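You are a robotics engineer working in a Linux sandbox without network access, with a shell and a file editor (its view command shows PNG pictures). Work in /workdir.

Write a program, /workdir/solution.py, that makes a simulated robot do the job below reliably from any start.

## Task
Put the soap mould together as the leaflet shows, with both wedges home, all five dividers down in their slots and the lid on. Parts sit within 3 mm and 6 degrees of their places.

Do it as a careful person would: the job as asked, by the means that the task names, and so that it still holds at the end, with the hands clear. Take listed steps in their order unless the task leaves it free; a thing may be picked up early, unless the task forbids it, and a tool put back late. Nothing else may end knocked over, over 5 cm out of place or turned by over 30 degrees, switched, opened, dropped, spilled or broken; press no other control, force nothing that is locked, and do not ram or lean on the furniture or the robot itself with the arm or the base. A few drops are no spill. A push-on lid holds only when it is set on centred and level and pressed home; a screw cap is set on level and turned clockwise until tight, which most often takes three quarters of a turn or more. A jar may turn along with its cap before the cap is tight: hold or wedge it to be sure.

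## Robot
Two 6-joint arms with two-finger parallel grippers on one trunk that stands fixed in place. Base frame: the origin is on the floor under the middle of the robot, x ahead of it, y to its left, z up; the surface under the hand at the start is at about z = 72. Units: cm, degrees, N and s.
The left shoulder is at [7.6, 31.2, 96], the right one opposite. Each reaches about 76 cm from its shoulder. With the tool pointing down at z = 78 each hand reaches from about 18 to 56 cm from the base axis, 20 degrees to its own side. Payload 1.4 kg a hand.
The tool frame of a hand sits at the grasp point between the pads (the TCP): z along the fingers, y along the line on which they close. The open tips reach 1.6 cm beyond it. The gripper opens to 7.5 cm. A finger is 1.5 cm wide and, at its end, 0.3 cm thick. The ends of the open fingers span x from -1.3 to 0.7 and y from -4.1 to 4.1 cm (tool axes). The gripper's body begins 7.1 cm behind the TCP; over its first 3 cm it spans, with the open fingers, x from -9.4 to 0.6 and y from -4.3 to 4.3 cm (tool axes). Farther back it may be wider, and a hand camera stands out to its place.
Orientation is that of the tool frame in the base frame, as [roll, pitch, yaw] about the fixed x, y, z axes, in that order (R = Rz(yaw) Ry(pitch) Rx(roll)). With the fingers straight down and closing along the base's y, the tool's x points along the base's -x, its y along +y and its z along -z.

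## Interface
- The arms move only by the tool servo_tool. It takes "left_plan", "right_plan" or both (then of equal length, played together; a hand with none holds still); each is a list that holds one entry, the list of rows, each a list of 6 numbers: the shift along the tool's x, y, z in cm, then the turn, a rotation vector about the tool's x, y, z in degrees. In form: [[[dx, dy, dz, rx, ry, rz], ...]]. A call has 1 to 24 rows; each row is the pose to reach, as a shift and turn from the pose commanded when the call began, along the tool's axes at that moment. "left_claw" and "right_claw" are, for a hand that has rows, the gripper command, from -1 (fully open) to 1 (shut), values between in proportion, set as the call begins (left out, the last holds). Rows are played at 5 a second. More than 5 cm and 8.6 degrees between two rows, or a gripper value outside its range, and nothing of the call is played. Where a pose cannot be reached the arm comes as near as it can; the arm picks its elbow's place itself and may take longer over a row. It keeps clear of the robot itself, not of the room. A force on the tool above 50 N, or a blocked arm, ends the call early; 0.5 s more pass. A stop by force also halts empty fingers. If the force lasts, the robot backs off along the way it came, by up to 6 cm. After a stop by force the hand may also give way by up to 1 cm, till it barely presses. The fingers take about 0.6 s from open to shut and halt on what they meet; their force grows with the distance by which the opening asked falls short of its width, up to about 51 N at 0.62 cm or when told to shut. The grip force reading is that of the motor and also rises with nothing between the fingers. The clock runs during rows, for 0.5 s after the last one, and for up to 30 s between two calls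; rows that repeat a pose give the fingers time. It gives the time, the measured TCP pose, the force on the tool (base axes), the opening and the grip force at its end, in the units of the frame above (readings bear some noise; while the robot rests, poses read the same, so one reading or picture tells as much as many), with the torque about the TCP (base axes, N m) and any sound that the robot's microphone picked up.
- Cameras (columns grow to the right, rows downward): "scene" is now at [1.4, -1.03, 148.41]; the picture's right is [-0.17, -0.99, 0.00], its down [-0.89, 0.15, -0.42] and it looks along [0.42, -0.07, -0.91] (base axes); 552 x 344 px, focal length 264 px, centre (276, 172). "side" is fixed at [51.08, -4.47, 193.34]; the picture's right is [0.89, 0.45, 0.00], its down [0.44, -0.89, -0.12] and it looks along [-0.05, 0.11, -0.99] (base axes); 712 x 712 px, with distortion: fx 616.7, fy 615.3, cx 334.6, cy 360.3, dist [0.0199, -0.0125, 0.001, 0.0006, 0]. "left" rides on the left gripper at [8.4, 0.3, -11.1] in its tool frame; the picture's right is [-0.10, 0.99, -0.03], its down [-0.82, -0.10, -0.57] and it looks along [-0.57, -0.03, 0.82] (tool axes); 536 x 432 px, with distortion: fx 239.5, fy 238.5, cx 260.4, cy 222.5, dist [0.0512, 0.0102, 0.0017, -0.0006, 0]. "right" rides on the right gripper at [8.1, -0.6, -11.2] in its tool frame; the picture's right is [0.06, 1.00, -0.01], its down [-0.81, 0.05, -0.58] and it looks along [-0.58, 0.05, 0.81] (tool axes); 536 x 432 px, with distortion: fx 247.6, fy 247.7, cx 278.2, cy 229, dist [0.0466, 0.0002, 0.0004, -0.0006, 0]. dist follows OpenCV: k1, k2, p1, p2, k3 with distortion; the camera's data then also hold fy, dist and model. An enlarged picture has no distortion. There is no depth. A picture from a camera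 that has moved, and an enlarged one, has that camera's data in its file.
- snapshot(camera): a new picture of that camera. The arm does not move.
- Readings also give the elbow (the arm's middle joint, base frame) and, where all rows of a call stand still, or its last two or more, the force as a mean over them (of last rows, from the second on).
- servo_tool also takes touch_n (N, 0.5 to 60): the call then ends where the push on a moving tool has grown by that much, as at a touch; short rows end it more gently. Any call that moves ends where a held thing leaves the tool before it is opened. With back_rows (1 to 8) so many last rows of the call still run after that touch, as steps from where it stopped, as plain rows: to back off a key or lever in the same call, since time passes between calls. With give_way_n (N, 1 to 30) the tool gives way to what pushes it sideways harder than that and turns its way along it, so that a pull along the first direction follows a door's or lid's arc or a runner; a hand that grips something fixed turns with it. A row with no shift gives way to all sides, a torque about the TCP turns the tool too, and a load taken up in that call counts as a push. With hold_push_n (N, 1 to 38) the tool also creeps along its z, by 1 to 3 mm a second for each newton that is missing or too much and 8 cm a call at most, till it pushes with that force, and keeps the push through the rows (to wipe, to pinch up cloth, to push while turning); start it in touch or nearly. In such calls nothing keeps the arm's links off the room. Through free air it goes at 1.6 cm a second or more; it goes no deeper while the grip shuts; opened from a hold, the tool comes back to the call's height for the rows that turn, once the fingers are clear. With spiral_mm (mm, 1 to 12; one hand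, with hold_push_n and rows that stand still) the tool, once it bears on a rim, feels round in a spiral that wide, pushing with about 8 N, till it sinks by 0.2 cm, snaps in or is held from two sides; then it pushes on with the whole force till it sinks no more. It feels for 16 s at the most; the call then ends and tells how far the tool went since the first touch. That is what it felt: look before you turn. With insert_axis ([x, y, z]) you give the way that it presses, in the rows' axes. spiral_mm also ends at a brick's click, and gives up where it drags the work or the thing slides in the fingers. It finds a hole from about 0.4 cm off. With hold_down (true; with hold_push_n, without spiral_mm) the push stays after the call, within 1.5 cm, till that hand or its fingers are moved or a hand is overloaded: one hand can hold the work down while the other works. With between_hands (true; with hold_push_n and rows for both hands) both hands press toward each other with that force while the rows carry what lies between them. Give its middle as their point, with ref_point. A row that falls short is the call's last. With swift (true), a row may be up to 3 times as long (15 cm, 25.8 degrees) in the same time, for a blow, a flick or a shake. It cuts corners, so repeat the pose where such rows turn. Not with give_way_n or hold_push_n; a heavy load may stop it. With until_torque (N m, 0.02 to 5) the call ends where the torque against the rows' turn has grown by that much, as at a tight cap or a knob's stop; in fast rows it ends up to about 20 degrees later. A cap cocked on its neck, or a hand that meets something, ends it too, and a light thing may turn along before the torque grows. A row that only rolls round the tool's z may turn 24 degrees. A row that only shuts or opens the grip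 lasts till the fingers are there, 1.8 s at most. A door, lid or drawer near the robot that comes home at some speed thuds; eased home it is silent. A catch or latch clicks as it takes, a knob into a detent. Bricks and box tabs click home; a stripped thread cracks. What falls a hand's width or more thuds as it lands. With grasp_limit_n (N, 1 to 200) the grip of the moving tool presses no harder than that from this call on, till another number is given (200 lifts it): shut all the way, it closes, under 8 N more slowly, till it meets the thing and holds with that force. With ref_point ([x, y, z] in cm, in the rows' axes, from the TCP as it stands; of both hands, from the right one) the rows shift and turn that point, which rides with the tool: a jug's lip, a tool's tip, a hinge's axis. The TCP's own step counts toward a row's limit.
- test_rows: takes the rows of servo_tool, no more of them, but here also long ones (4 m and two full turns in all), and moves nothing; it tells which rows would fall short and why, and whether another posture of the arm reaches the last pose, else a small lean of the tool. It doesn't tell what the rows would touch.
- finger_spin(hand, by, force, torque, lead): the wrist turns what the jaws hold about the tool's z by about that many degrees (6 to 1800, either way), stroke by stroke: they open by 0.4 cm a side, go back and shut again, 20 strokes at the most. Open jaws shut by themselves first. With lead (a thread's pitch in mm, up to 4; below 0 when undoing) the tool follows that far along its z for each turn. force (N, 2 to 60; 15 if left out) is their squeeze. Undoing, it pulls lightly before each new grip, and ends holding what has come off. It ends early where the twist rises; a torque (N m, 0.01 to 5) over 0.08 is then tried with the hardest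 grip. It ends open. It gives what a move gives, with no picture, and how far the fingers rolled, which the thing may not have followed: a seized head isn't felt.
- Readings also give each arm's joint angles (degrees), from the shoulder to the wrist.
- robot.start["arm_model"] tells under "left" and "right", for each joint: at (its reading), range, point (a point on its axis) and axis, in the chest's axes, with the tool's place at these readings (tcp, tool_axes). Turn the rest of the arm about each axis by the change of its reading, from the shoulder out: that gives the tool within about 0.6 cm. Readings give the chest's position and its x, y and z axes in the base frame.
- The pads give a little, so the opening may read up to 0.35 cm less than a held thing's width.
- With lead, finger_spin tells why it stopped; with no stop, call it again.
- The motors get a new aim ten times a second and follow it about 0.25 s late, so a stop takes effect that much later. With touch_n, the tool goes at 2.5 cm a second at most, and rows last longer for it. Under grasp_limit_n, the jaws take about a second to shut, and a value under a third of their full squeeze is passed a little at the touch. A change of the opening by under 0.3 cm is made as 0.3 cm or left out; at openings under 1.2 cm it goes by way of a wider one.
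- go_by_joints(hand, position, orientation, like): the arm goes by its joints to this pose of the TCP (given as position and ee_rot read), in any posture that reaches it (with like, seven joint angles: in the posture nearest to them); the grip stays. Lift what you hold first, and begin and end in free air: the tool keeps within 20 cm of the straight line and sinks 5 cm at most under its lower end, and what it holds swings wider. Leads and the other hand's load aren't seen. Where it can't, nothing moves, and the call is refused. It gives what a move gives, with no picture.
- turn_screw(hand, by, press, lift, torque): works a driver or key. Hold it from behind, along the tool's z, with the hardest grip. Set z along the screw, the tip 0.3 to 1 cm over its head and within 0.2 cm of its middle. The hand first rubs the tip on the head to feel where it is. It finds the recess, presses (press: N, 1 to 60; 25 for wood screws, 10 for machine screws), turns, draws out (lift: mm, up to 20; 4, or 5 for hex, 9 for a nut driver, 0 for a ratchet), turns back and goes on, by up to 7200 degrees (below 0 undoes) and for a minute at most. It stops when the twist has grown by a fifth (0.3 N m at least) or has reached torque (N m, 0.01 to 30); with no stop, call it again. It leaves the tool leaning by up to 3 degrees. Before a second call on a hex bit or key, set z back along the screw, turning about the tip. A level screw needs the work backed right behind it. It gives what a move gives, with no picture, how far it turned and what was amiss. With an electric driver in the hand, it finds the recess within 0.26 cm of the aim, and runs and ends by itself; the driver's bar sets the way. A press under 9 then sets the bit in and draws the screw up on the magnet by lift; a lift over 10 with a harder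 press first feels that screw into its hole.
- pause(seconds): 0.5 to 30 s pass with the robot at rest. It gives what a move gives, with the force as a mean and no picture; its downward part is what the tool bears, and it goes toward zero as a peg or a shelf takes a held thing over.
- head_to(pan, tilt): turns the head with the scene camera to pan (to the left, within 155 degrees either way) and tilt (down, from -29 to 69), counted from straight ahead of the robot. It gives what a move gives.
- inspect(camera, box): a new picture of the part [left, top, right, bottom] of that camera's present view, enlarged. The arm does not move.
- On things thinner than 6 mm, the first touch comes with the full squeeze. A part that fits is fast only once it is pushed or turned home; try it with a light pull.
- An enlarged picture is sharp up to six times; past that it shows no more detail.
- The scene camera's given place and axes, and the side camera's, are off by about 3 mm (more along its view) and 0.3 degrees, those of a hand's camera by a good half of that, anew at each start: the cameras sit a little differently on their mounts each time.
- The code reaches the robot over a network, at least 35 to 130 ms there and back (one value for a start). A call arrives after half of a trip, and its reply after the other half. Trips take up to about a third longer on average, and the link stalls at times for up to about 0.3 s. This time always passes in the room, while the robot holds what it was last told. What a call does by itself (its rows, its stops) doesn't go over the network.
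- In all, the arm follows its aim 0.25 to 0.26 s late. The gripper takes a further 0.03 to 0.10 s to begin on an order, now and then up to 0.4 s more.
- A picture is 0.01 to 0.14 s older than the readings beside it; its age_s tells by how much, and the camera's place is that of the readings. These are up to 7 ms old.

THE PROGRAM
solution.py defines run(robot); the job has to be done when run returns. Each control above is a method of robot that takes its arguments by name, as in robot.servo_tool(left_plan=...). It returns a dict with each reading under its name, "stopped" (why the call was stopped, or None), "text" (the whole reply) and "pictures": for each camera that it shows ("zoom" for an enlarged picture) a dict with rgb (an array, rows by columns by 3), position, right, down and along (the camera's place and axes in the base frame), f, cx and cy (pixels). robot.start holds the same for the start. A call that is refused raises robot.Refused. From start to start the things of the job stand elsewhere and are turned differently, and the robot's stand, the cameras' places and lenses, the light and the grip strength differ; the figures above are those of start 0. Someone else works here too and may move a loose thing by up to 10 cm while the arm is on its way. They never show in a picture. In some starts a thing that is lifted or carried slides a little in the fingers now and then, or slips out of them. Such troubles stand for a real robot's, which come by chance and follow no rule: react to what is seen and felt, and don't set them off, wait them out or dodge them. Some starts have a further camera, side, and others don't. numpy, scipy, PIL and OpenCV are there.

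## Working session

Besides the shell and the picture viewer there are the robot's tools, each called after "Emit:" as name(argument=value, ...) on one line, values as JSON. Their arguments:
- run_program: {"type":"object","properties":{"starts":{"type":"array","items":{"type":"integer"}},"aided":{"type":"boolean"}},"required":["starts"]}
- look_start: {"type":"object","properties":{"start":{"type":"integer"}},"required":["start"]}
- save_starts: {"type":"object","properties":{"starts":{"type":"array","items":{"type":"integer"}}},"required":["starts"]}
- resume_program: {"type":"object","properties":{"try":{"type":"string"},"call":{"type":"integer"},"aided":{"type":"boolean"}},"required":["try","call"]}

Start 0 reads:
t: 0.0
left_position: [24.74, 48.23, 100.12]
left_ee_rot: [179.1, 0.1, -179.9]
left_wrist_force: [-0.6, 0.4, -0.3]
left_wrist_torque: [-0.02, 0.01, 0.03]
left_opening: 7.51
left_grasp_force: 0.1
left_joint angles: [-37.9, 4.4, 0.0, 95.2, 79.8, 90.6, -37.9]
left_elbow: [9.2, 32.49, 122.3]
right_position: [31.43, -10.93, 95.55]
right_ee_rot: [179.6, -0.2, -179.8]
right_wrist_force: [0.1, 0.3, -0.6]
right_wrist_torque: [0.02, 0.01, 0.0]
right_opening: 7.51
right_grasp_force: 0.0
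right_joint angles: [32.4, 18.1, 0.0, 89.1, 72.8, 89.6, 32.2]
right_elbow: [14.59, -24.52, 121.1]
chest position: [0.0, 0.01, 96.02]
chest axes: [[1.0, 0.0, 0.0], [0.0, 1.0, 0.0], [0.0, 0.0, 1.0]]
head pan, tilt: [-9.7, 64.9]
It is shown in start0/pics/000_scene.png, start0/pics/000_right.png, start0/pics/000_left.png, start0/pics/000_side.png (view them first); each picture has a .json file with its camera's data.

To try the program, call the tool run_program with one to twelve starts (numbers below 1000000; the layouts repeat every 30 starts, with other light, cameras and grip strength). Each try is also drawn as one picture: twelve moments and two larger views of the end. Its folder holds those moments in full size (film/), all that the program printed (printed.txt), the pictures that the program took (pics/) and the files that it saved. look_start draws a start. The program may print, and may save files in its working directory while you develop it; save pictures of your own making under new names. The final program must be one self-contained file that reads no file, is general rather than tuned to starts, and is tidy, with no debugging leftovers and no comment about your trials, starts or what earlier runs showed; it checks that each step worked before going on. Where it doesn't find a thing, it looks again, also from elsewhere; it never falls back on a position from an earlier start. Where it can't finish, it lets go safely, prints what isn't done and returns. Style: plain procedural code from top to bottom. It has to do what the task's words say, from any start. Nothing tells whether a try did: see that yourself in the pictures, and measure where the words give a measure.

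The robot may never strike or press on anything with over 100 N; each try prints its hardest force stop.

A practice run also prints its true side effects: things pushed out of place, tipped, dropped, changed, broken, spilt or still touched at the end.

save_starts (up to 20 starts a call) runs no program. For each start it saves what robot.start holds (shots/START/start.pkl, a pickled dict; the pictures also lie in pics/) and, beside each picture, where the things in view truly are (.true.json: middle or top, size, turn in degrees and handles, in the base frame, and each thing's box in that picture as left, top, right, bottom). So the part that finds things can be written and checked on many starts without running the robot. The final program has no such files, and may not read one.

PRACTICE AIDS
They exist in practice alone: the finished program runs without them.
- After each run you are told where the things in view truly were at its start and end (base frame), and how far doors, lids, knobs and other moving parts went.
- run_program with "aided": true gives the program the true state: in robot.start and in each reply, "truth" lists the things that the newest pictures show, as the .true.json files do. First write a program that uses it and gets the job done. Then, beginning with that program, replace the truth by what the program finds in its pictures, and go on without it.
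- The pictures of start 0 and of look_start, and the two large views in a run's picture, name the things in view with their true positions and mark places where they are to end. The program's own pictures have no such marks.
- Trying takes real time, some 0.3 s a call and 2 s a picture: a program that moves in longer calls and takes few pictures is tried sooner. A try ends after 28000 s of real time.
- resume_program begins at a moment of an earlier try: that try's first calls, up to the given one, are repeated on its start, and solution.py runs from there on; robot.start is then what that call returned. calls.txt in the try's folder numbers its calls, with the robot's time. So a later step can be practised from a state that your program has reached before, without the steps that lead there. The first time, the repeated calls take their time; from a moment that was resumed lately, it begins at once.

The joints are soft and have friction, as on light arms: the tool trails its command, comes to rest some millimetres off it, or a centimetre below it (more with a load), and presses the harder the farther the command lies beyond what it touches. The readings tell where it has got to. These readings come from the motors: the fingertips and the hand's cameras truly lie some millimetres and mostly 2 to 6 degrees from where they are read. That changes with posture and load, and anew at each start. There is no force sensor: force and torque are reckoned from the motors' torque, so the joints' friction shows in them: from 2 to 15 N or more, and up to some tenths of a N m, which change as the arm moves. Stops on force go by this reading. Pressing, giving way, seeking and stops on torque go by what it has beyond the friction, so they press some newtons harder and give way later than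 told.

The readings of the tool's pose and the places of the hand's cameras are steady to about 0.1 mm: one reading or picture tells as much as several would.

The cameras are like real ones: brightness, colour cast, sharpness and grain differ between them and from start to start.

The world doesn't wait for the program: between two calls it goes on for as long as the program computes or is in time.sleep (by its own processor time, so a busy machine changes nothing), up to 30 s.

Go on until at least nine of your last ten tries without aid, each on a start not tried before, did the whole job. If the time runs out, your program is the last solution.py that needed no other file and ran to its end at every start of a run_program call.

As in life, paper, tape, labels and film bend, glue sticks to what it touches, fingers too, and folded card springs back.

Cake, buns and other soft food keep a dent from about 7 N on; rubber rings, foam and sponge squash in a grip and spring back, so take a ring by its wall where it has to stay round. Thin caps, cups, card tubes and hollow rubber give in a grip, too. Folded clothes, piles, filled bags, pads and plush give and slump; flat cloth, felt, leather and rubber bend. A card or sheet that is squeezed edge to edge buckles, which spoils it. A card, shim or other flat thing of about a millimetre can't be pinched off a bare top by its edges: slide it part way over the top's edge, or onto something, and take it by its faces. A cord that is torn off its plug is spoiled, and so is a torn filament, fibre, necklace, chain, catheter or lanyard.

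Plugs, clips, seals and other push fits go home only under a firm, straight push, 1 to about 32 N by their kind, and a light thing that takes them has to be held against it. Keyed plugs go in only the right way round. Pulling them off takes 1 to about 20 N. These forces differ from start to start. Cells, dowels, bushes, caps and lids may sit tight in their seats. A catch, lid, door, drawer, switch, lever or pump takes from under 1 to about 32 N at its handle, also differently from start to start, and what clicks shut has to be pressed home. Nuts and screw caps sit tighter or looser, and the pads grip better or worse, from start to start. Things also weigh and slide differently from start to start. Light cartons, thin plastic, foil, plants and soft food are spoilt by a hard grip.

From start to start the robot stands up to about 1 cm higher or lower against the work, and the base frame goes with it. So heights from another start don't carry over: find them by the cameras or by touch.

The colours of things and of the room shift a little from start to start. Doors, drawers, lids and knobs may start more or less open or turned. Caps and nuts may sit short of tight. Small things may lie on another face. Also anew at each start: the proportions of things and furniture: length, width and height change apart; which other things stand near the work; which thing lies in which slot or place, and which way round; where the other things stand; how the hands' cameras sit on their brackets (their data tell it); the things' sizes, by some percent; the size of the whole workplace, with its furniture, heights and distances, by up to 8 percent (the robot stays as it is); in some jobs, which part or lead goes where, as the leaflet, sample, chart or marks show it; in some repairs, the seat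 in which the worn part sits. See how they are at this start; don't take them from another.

```bash
cd /workdir; ls -laR . | head -50; cat start0/pics/*.json | head -150; nproc; free -g
```

```text
.:
total 16
drwxr-xr-x  4 agent agent 4096 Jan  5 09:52 .
drwxr-xr-x 22 root  root  4096 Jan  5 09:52 ..
drwxr-xr-x  2 agent agent 4096 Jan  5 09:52 pics
drwxr-xr-x  3 agent agent 4096 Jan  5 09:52 start0

./pics:
total 8
drwxr-xr-x 2 agent agent 4096 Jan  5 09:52 .
drwxr-xr-x 4 agent agent 4096 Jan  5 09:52 ..

./start0:
total 12
drwxr-xr-x 3 agent agent 4096 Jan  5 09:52 .
drwxr-xr-x 4 agent agent 4096 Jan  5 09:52 ..
drwxr-xr-x 2 agent agent 4096 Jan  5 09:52 pics

./start0/pics:
total 1756
drwxr-xr-x 2 agent agent   4096 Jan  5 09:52 .
drwxr-xr-x 3 agent agent   4096 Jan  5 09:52 ..
-rw-r--r-- 1 agent agent    275 Jan  1  1970 000_left.json
-rw-r--r-- 1 agent agent 350749 Jan  1  1970 000_left.png
-rw-r--r-- 1 agent agent    275 Jan  1  1970 000_right.json
-rw-r--r-- 1 agent agent 346046 Jan  1  1970 000_right.png
-rw-r--r-- 1 agent agent    195 Jan  1  1970 000_scene.json
-rw-r--r-- 1 agent agent 313093 Jan  1  1970 000_scene.png
-rw-r--r-- 1 agent agent    271 Jan  1  1970 000_side.json
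-rw-r--r-- 1 agent agent 757291 Jan  1  1970 000_side.png
{"position": [16.43, 48.27, 111.15], "right": [0.0959, 0.9945, 0.0416], "down": [0.8175, -0.1026, 0.5667], "along": [0.5679, -0.0203, -0.8228], "f": 239.5, "cx": 260.4, "cy": 222.5, "fy": 238.5, "dist": [0.0512, 0.0102, 0.0017, -0.0006, 0], "model": "radial", "age_s": 0.026}{"position": [23.23, -11.66, 106.77], "right": [-0.0675, 0.9976, 0.0156], "down": [0.8127, 0.0459, 0.5809], "along": [0.5788, 0.0518, -0.8138], "f": 247.6, "cx": 278.2, "cy": 229.0, "fy": 247.7, "dist": [0.0466, 0.0002, 0.0004, -0.0006, 0], "model": "radial", "age_s": 0.016}{"position": [1.4, -1.03, 148.41], "right": [-0.1691, -0.9856, 0.0], "down": [-0.8925, 0.1532, -0.4242], "along": [0.4181, -0.0717, -0.9056], "f": 263.8, "cx": 276.0, "cy": 172.0, "age_s": 0.025}{"position": [51.08, -4.47, 193.34], "right": [0.8943, 0.4475, 0.0], "down": [0.4444, -0.8881, -0.1179], "along": [-0.0528, 0.1054, -0.993], "f": 616.7, "cx": 334.6, "cy": 360.3, "fy": 615.3, "dist": [0.0199, -0.0125, 0.001, 0.0006, 0], "model": "radial", "age_s": 0.075}2
               total        used        free      shared  buff/cache   available
Mem:               3           0           3           0           0           3
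Swap:              0           0           0
```

View /workdir/start0/pics/000_scene.png

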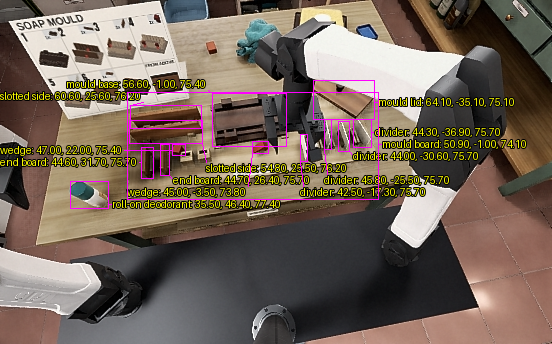

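View /workdir/start0/pics/000_side.png

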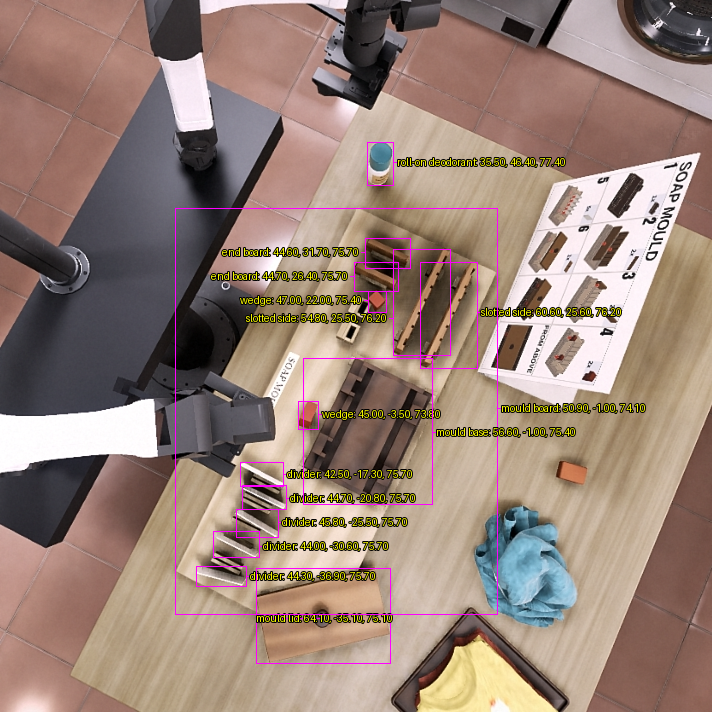

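View /workdir/start0/pics/000_right.png

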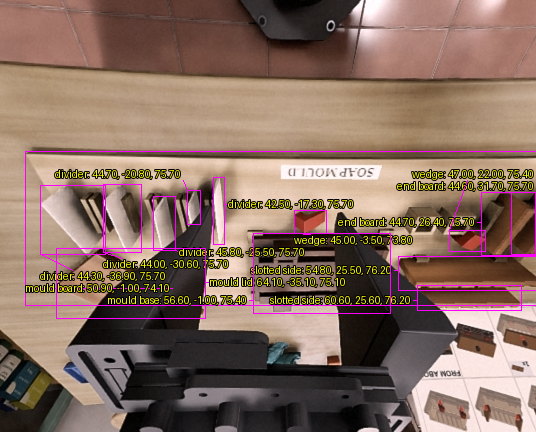

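View /workdir/start0/pics/000_left.png

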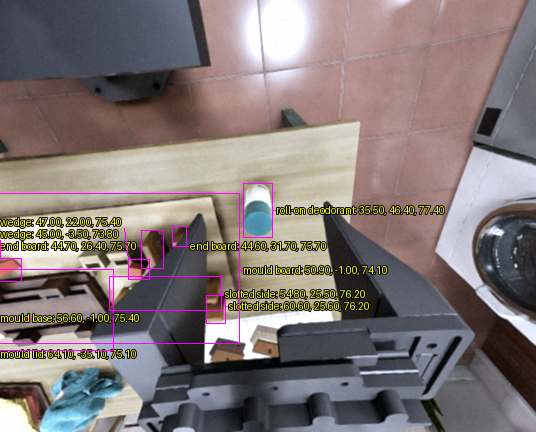

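Emit:
save_starts(starts=[0,1,2,3,4,5,6,7,8,9,10,11,12,13,14,15,16,17,18,19])

```text
shots/0: start.pkl, pics/000_scene.true.json, pics/000_right.true.json, pics/000_left.true.json, pics/000_side.true.json
shots/1: start.pkl, pics/000_scene.true.json, pics/000_right.true.json, pics/000_left.true.json, pics/000_side.true.json
shots/2: start.pkl, pics/000_scene.true.json, pics/000_right.true.json, pics/000_left.true.json, pics/000_side.true.json
shots/3: start.pkl, pics/000_scene.true.json, pics/000_right.true.json, pics/000_left.true.json, pics/000_side.true.json
shots/4: start.pkl, pics/000_scene.true.json, pics/000_right.true.json, pics/000_left.true.json, pics/000_side.true.json
shots/5: start.pkl, pics/000_scene.true.json, pics/000_right.true.json, pics/000_left.true.json, pics/000_side.true.json
shots/6: start.pkl, pics/000_scene.true.json, pics/000_right.true.json, pics/000_left.true.json, pics/000_side.true.json
shots/7: start.pkl, pics/000_scene.true.json, pics/000_right.true.json, pics/000_left.true.json, pics/000_side.true.json
shots/8: start.pkl, pics/000_scene.true.json, pics/000_right.true.json, pics/000_left.true.json, pics/000_side.true.json
shots/9: start.pkl, pics/000_scene.true.json, pics/000_right.true.json, pics/000_left.true.json, pics/000_side.true.json
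shots/10: start.pkl, pics/000_scene.true.json, pics/000_right.true.json, pics/000_left.true.json, pics/000_side.true.json
shots/11: start.pkl, pics/000_scene.true.json, pics/000_right.true.json, pics/000_left.true.json, pics/000_side.true.json
shots/12: start.pkl, pics/000_scene.true.json, pics/000_right.true.json, pics/000_left.true.json, pics/000_side.true.json
shots/13: start.pkl, pics/000_scene.true.json, pics/000_right.true.json, pics/000_left.true.json, pics/000_side.true.json
shots/14: start.pkl, pics/000_scene.true.json, pics/000_right.true.json, pics/000_left.true.json, pics/000_side.true.json
shots/15: start.pkl, pics/000_scene.true.json, pics/000_right.true.json, pics/000_left.true.json, pics/000_side.true.json
shots/16: start.pkl, pics/000_scene.true.json, pics/000_right.true.json, pics/000_left.true.json, pics/000_side.true.json
shots/17: start.pkl, pics/000_scene.true.json, pics/000_right.true.json, pics/000_left.true.json, pics/000_side.true.json
shots/18: start.pkl, pics/000_scene.true.json, pics/000_right.true.json, pics/000_left.true.json, pics/000_side.true.json
shots/19: start.pkl, pics/000_scene.true.json, pics/000_right.true.json, pics/000_left.true.json, pics/000_side.true.json
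```

Emit:
save_starts(starts=[20,21,22,23,24,25,26,27,28,29,30,31,32,33,34,35,36,37,38,39])

```text
shots/20: start.pkl, pics/000_scene.true.json, pics/000_right.true.json, pics/000_left.true.json, pics/000_side.true.json
shots/21: start.pkl, pics/000_scene.true.json, pics/000_right.true.json, pics/000_left.true.json, pics/000_side.true.json
shots/22: start.pkl, pics/000_scene.true.json, pics/000_right.true.json, pics/000_left.true.json, pics/000_side.true.json
shots/23: start.pkl, pics/000_scene.true.json, pics/000_right.true.json, pics/000_left.true.json, pics/000_side.true.json
shots/24: start.pkl, pics/000_scene.true.json, pics/000_right.true.json, pics/000_left.true.json, pics/000_side.true.json
shots/25: start.pkl, pics/000_scene.true.json, pics/000_right.true.json, pics/000_left.true.json, pics/000_side.true.json
shots/26: start.pkl, pics/000_scene.true.json, pics/000_right.true.json, pics/000_left.true.json, pics/000_side.true.json
shots/27: start.pkl, pics/000_scene.true.json, pics/000_right.true.json, pics/000_left.true.json, pics/000_side.true.json
shots/28: start.pkl, pics/000_scene.true.json, pics/000_right.true.json, pics/000_left.true.json, pics/000_side.true.json
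shots/29: start.pkl, pics/000_scene.true.json, pics/000_right.true.json, pics/000_left.true.json, pics/000_side.true.json
shots/30: start.pkl, pics/000_scene.true.json, pics/000_right.true.json, pics/000_left.true.json, pics/000_side.true.json
shots/31: start.pkl, pics/000_scene.true.json, pics/000_right.true.json, pics/000_left.true.json, pics/000_side.true.json
shots/32: start.pkl, pics/000_scene.true.json, pics/000_right.true.json, pics/000_left.true.json, pics/000_side.true.json
shots/33: start.pkl, pics/000_scene.true.json, pics/000_right.true.json, pics/000_left.true.json, pics/000_side.true.json
shots/34: start.pkl, pics/000_scene.true.json, pics/000_right.true.json, pics/000_left.true.json, pics/000_side.true.json
shots/35: start.pkl, pics/000_scene.true.json, pics/000_right.true.json, pics/000_left.true.json, pics/000_side.true.json
shots/36: start.pkl, pics/000_scene.true.json, pics/000_right.true.json, pics/000_left.true.json, pics/000_side.true.json
shots/37: start.pkl, pics/000_scene.true.json, pics/000_right.true.json, pics/000_left.true.json, pics/000_side.true.json
shots/38: start.pkl, pics/000_scene.true.json, pics/000_right.true.json, pics/000_left.true.json, pics/000_side.true.json
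shots/39: start.pkl, pics/000_scene.true.json, pics/000_right.true.json, pics/000_left.true.json, pics/000_side.true.json
```

```bash
cd /workdir; ls -la shots/0 shots/0/pics; cat shots/0/pics/000_side.true.json; echo; python3 -c "
import pickle,numpy as np
d=pickle.load(open('shots/0/start.pkl','rb'))
for k,v in d.items():
    if k=='pictures':
        for c,p in v.items(): print(c,{a:(b.shape if hasattr(b,'shape') and b.ndim>1 else b) for a,b in p.items()})
    else: print(k,':',v)
"; python3 --version; python3 -c "import cv2,scipy,numpy;print(cv2.__version__,scipy.__version__,numpy.__version__)"; pip list 2>/dev/null
```

```text
shots/0:
total 3416
drwxr-xr-x  3 agent agent    4096 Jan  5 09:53 .
drwxr-xr-x 42 agent agent    4096 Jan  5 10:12 ..
drwxr-xr-x  2 agent agent    4096 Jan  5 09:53 pics
-rw-r--r--  1 agent agent 3485208 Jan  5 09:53 start.pkl

shots/0/pics:
total 1760
drwxr-xr-x 2 agent agent   4096 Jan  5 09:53 .
drwxr-xr-x 3 agent agent   4096 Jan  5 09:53 ..
-rw-r--r-- 1 agent agent    275 Jan  1  1970 000_left.json
-rw-r--r-- 1 agent agent 351487 Jan  1  1970 000_left.png
-rw-r--r-- 1 agent agent   2287 Jan  1  1970 000_left.true.json
-rw-r--r-- 1 agent agent    275 Jan  1  1970 000_right.json
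-rw-r--r-- 1 agent agent 343242 Jan  1  1970 000_right.png
-rw-r--r-- 1 agent agent   2401 Jan  1  1970 000_right.true.json
-rw-r--r-- 1 agent agent    195 Jan  1  1970 000_scene.json
-rw-r--r-- 1 agent agent 302356 Jan  1  1970 000_scene.png
-rw-r--r-- 1 agent agent   2400 Jan  1  1970 000_scene.true.json
-rw-r--r-- 1 agent agent    271 Jan  1  1970 000_side.json
-rw-r--r-- 1 agent agent 760972 Jan  1  1970 000_side.png
-rw-r--r-- 1 agent agent   2433 Jan  1  1970 000_side.true.json
{"time_s": 0.0, "things": [{"name": "slotted side", "centre": [60.6, 25.6, 76.2], "size": [21.2, 1.4, 6.1], "yaw": 91.0, "tilt": 0, "foot_top_z": [73.1, 79.3], "box": [420, 262, 477, 368]}, {"name": "slotted side", "centre": [54.8, 25.5, 76.2], "size": [21.2, 1.4, 6.1], "yaw": 91.0, "tilt": 0, "foot_top_z": [73.1, 79.3], "box": [393, 249, 450, 355]}, {"name": "end board", "centre": [44.6, 31.7, 75.7], "size": [1.2, 8.6, 5.0], "yaw": 91.0, "tilt": 0, "foot_top_z": [73.1, 78.2], "box": [365, 238, 410, 268]}, {"name": "end board", "centre": [44.7, 26.4, 75.7], "size": [1.2, 8.6, 5.0], "yaw": 91.0, "tilt": 0, "foot_top_z": [73.1, 78.2], "box": [354, 262, 398, 291]}, {"name": "divider", "centre": [42.5, -17.3, 75.7], "size": [0.3, 8.6, 5.0], "yaw": 89.0, "tilt": 0, "foot_top_z": [73.1, 78.2], "box": [240, 462, 283, 486]}, {"name": "divider", "centre": [44.7, -20.8, 75.7], "size": [0.3, 8.6, 5.0], "yaw": 91.0, "tilt": 0, "foot_top_z": [73.1, 78.2], "box": [242, 485, 286, 509]}, {"name": "divider", "centre": [45.8, -25.5, 75.7], "size": [0.3, 8.6, 5.0], "yaw": 87.0, "tilt": 0, "foot_top_z": [73.1, 78.2], "box": [236, 509, 278, 537]}, {"name": "divider", "centre": [44.0, -30.6, 75.7], "size": [0.3, 8.6, 5.0], "yaw": 91.0, "tilt": 0, "foot_top_z": [73.1, 78.2], "box": [213, 531, 259, 557]}, {"name":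 "divider", "centre": [44.3, -36.9, 75.7], "size": [0.3, 8.6, 5.0], "yaw": 102.0, "tilt": 0, "foot_top_z": [73.1, 78.2], "box": [196, 566, 246, 586]}, {"name": "wedge", "centre": [45.0, -3.5, 73.8], "size": [2.3, 2.6, 4.5], "yaw": 6.0, "tilt": 56, "foot_top_z": [71.5, 76.1], "box": [298, 401, 318, 429]}, {"name": "wedge", "centre": [47.0, 22.0, 75.4], "size": [2.3, 2.6, 4.5], "yaw": -111.0, "tilt": 0, "foot_top_z": [73.1, 77.6], "box": [368, 291, 386, 312]}, {"name": "mould lid", "centre": [64.1, -35.1, 75.1], "size": [22.6, 11.8, 3.9], "yaw": -141.0, "tilt": 0, "foot_top_z": [73.1, 77.1], "box": [256, 568, 390, 663]}, {"name": "roll-on deodorant", "centre": [35.5, 46.4, 77.4], "size": [4.2, 4.2, 10.7], "yaw": 59.0, "tilt": 0, "foot_top_z": [72.0, 82.8], "box": [367, 142, 393, 185]}, {"name": "mould board", "centre": [50.9, -1.0, 74.1], "size": [79.1, 30.9, 4.1], "yaw": -89.0, "tilt": 0, "foot_top_z": [72.0, 76.1], "box": [175, 208, 497, 614]}, {"name": "mould base", "centre": [56.6, -1.0, 75.4], "size": [23.1, 16.4, 4.5], "yaw": -89.0, "tilt": 0, "foot_top_z": [73.1, 77.6], "box": [303, 358, 432, 504]}]}
stopped : None
text : t: 0.0
left_position: [24.74, 48.23, 100.12]
left_ee_rot: [179.1, 0.1, -179.9]
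left_wrist_force: [-0.6, 0.4, -0.3]
left_wrist_torque: [-0.02, 0.01, 0.03]
left_opening: 7.51
left_grasp_force: 0.1
left_joint angles: [-37.9, 4.4, 0.0, 95.2, 79.8, 90.6, -37.9]
left_elbow: [9.2, 32.49, 122.3]
right_position: [31.43, -10.93, 95.55]
right_ee_rot: [179.6, -0.2, -179.8]
right_wrist_force: [0.1, 0.3, -0.6]
right_wrist_torque: [0.02, 0.01, 0.0]
right_opening: 7.51
right_grasp_force: 0.0
right_joint angles: [32.4, 18.1, 0.0, 89.1, 72.8, 89.6, 32.2]
right_elbow: [14.59, -24.52, 121.1]
chest position: [0.0, 0.01, 96.02]
chest axes: [[1.0, 0.0, 0.0], [0.0, 1.0, 0.0], [0.0, 0.0, 1.0]]
head pan, tilt: [-9.7, 64.9]
t : 0.0
left_position : [24.74, 48.23, 100.12]
left_ee_rot : [179.1, 0.1, -179.9]
left_wrist_force : [-0.6, 0.4, -0.3]
left_wrist_torque : [-0.02, 0.01, 0.03]
left_opening : 7.51
left_grasp_force : 0.1
left_joint angles : [-37.9, 4.4, 0.0, 95.2, 79.8, 90.6, -37.9]
left_elbow : [9.2, 32.49, 122.3]
right_position : [31.43, -10.93, 95.55]
right_ee_rot : [179.6, -0.2, -179.8]
right_wrist_force : [0.1, 0.3, -0.6]
right_wrist_torque : [0.02, 0.01, 0.0]
right_opening : 7.51
right_grasp_force : 0.0
right_joint angles : [32.4, 18.1, 0.0, 89.1, 72.8, 89.6, 32.2]
right_elbow : [14.59, -24.52, 121.1]
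chest position : [0.0, 0.01, 96.02]
chest axes : [[1.0, 0.0, 0.0], [0.0, 1.0, 0.0], [0.0, 0.0, 1.0]]
head pan, tilt : [-9.7, 64.9]
scene {'position': array([  1.4 ,  -1.03, 148.41]), 'right': array([-0.1691, -0.9856,  0.    ]), 'down': array([-0.8925,  0.1532, -0.4242]), 'along': array([ 0.4181, -0.0717, -0.9056]), 'f': 263.8, 'cx': 276.0, 'cy': 172.0, 'age_s': 0.025, 'rgb': (344, 552, 3)}
right {'position': array([ 23.23, -11.66, 106.77]), 'right': array([-0.0675,  0.9976,  0.0156]), 'down': array([0.8127, 0.0459, 0.5809]), 'along': array([ 0.5788,  0.0518, -0.8138]), 'f': 247.6, 'cx': 278.2, 'cy': 229.0, 'fy': 247.7, 'dist': array([ 0.0466,  0.0002,  0.0004, -0.0006,  0.    ]), 'model': 'radial', 'age_s': 0.016, 'rgb': (432, 536, 3)}
left {'position': array([ 16.43,  48.27, 111.15]), 'right': array([0.0959, 0.9945, 0.0416]), 'down': array([ 0.8175, -0.1026,  0.5667]), 'along': array([ 0.5679, -0.0203, -0.8228]), 'f': 239.5, 'cx': 260.4, 'cy': 222.5, 'fy': 238.5, 'dist': array([ 0.0512,  0.0102,  0.0017, -0.0006,  0.    ]), 'model': 'radial', 'age_s': 0.026, 'rgb': (432, 536, 3)}
side {'position': array([ 51.08,  -4.47, 193.34]), 'right': array([0.8943, 0.4475, 0.    ]), 'down': array([ 0.4444, -0.8881, -0.1179]), 'along': array([-0.0528,  0.1054, -0.993 ]), 'f': 616.7, 'cx': 334.6, 'cy': 360.3, 'fy': 615.3, 'dist': array([ 0.0199, -0.0125,  0.001 ,  0.0006,  0.    ]), 'model': 'radial', 'age_s': 0.075, 'rgb': (712, 712, 3)}
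arm_model : {'left': {'at': [-37.91, 4.39, 0.01, 95.21, 79.78, 90.59, -37.86], 'range': [[-148.0, 173.0], [-88.0, 118.0], [0.0, 0.0], [2.0, 175.0], [-88.0, 88.0], [2.0, 178.0], [-118.0, 118.0]], 'point': [[6.0, 30.0, -4.09], [7.58, 31.23, 0.0], [7.58, 31.23, 0.0], [9.17, 32.47, 26.32], [29.02, 47.93, 28.16], [32.2, 50.4, 20.8], [29.09, 48.03, 17.23]], 'axis': [[0.0, 0.0, -1.0], [-0.6145, 0.7889, 0.0], [0.0, 0.0, 0.0], [-0.6145, 0.7889, 0.0], [-0.6145, 0.7889, 0.0], [0.7889, 0.6144, 0.011], [-0.0023, -0.0149, 0.9999]], 'slides': [False, False, False, False, False, False, False], 'tcp': [24.72, 48.22, 4.12], 'tool_axes': [[-1.0, -0.001, -0.0023], [-0.001, 0.9999, 0.0149], [0.0023, 0.0149, -0.9999]]}, 'right': {'at': [32.41, 18.12, 0.0, 89.11, 72.75, 89.59, 32.23], 'range': [[-148.0, 173.0], [-88.0, 118.0], [0.0, 0.0], [2.0, 175.0], [-88.0, 88.0], [2.0, 178.0], [-118.0, 118.0]], 'point': [[6.0, -30.0, -4.09], [7.69, -28.93, 0.0], [7.69, -28.93, 0.0], [14.62, -24.53, 25.09], [35.87, -11.03, 23.57], [39.21, -8.92, 16.17], [35.87, -11.01, 12.64]], 'axis': [[0.0, 0.0, 1.0], [-0.5359, 0.8443, 0.0], [0.0, 0.0, 0.0], [-0.5359, 0.8443, 0.0], [-0.5359, 0.8443, 0.0], [-0.8443, -0.536, -0.0004], [-0.0035, 0.0062, -1.0]], 'slides': [False, False, False, False, False, False, False], 'tcp': [31.42, -10.94, -0.45], 'tool_axes': [[-1.0, -0.0031, 0.0035], [-0.0031, 1.0, 0.0062], [-0.0035, 0.0062, -1.0]]}}
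Python 3.13.15
4.12.0 1.16.1 2.3.5
```

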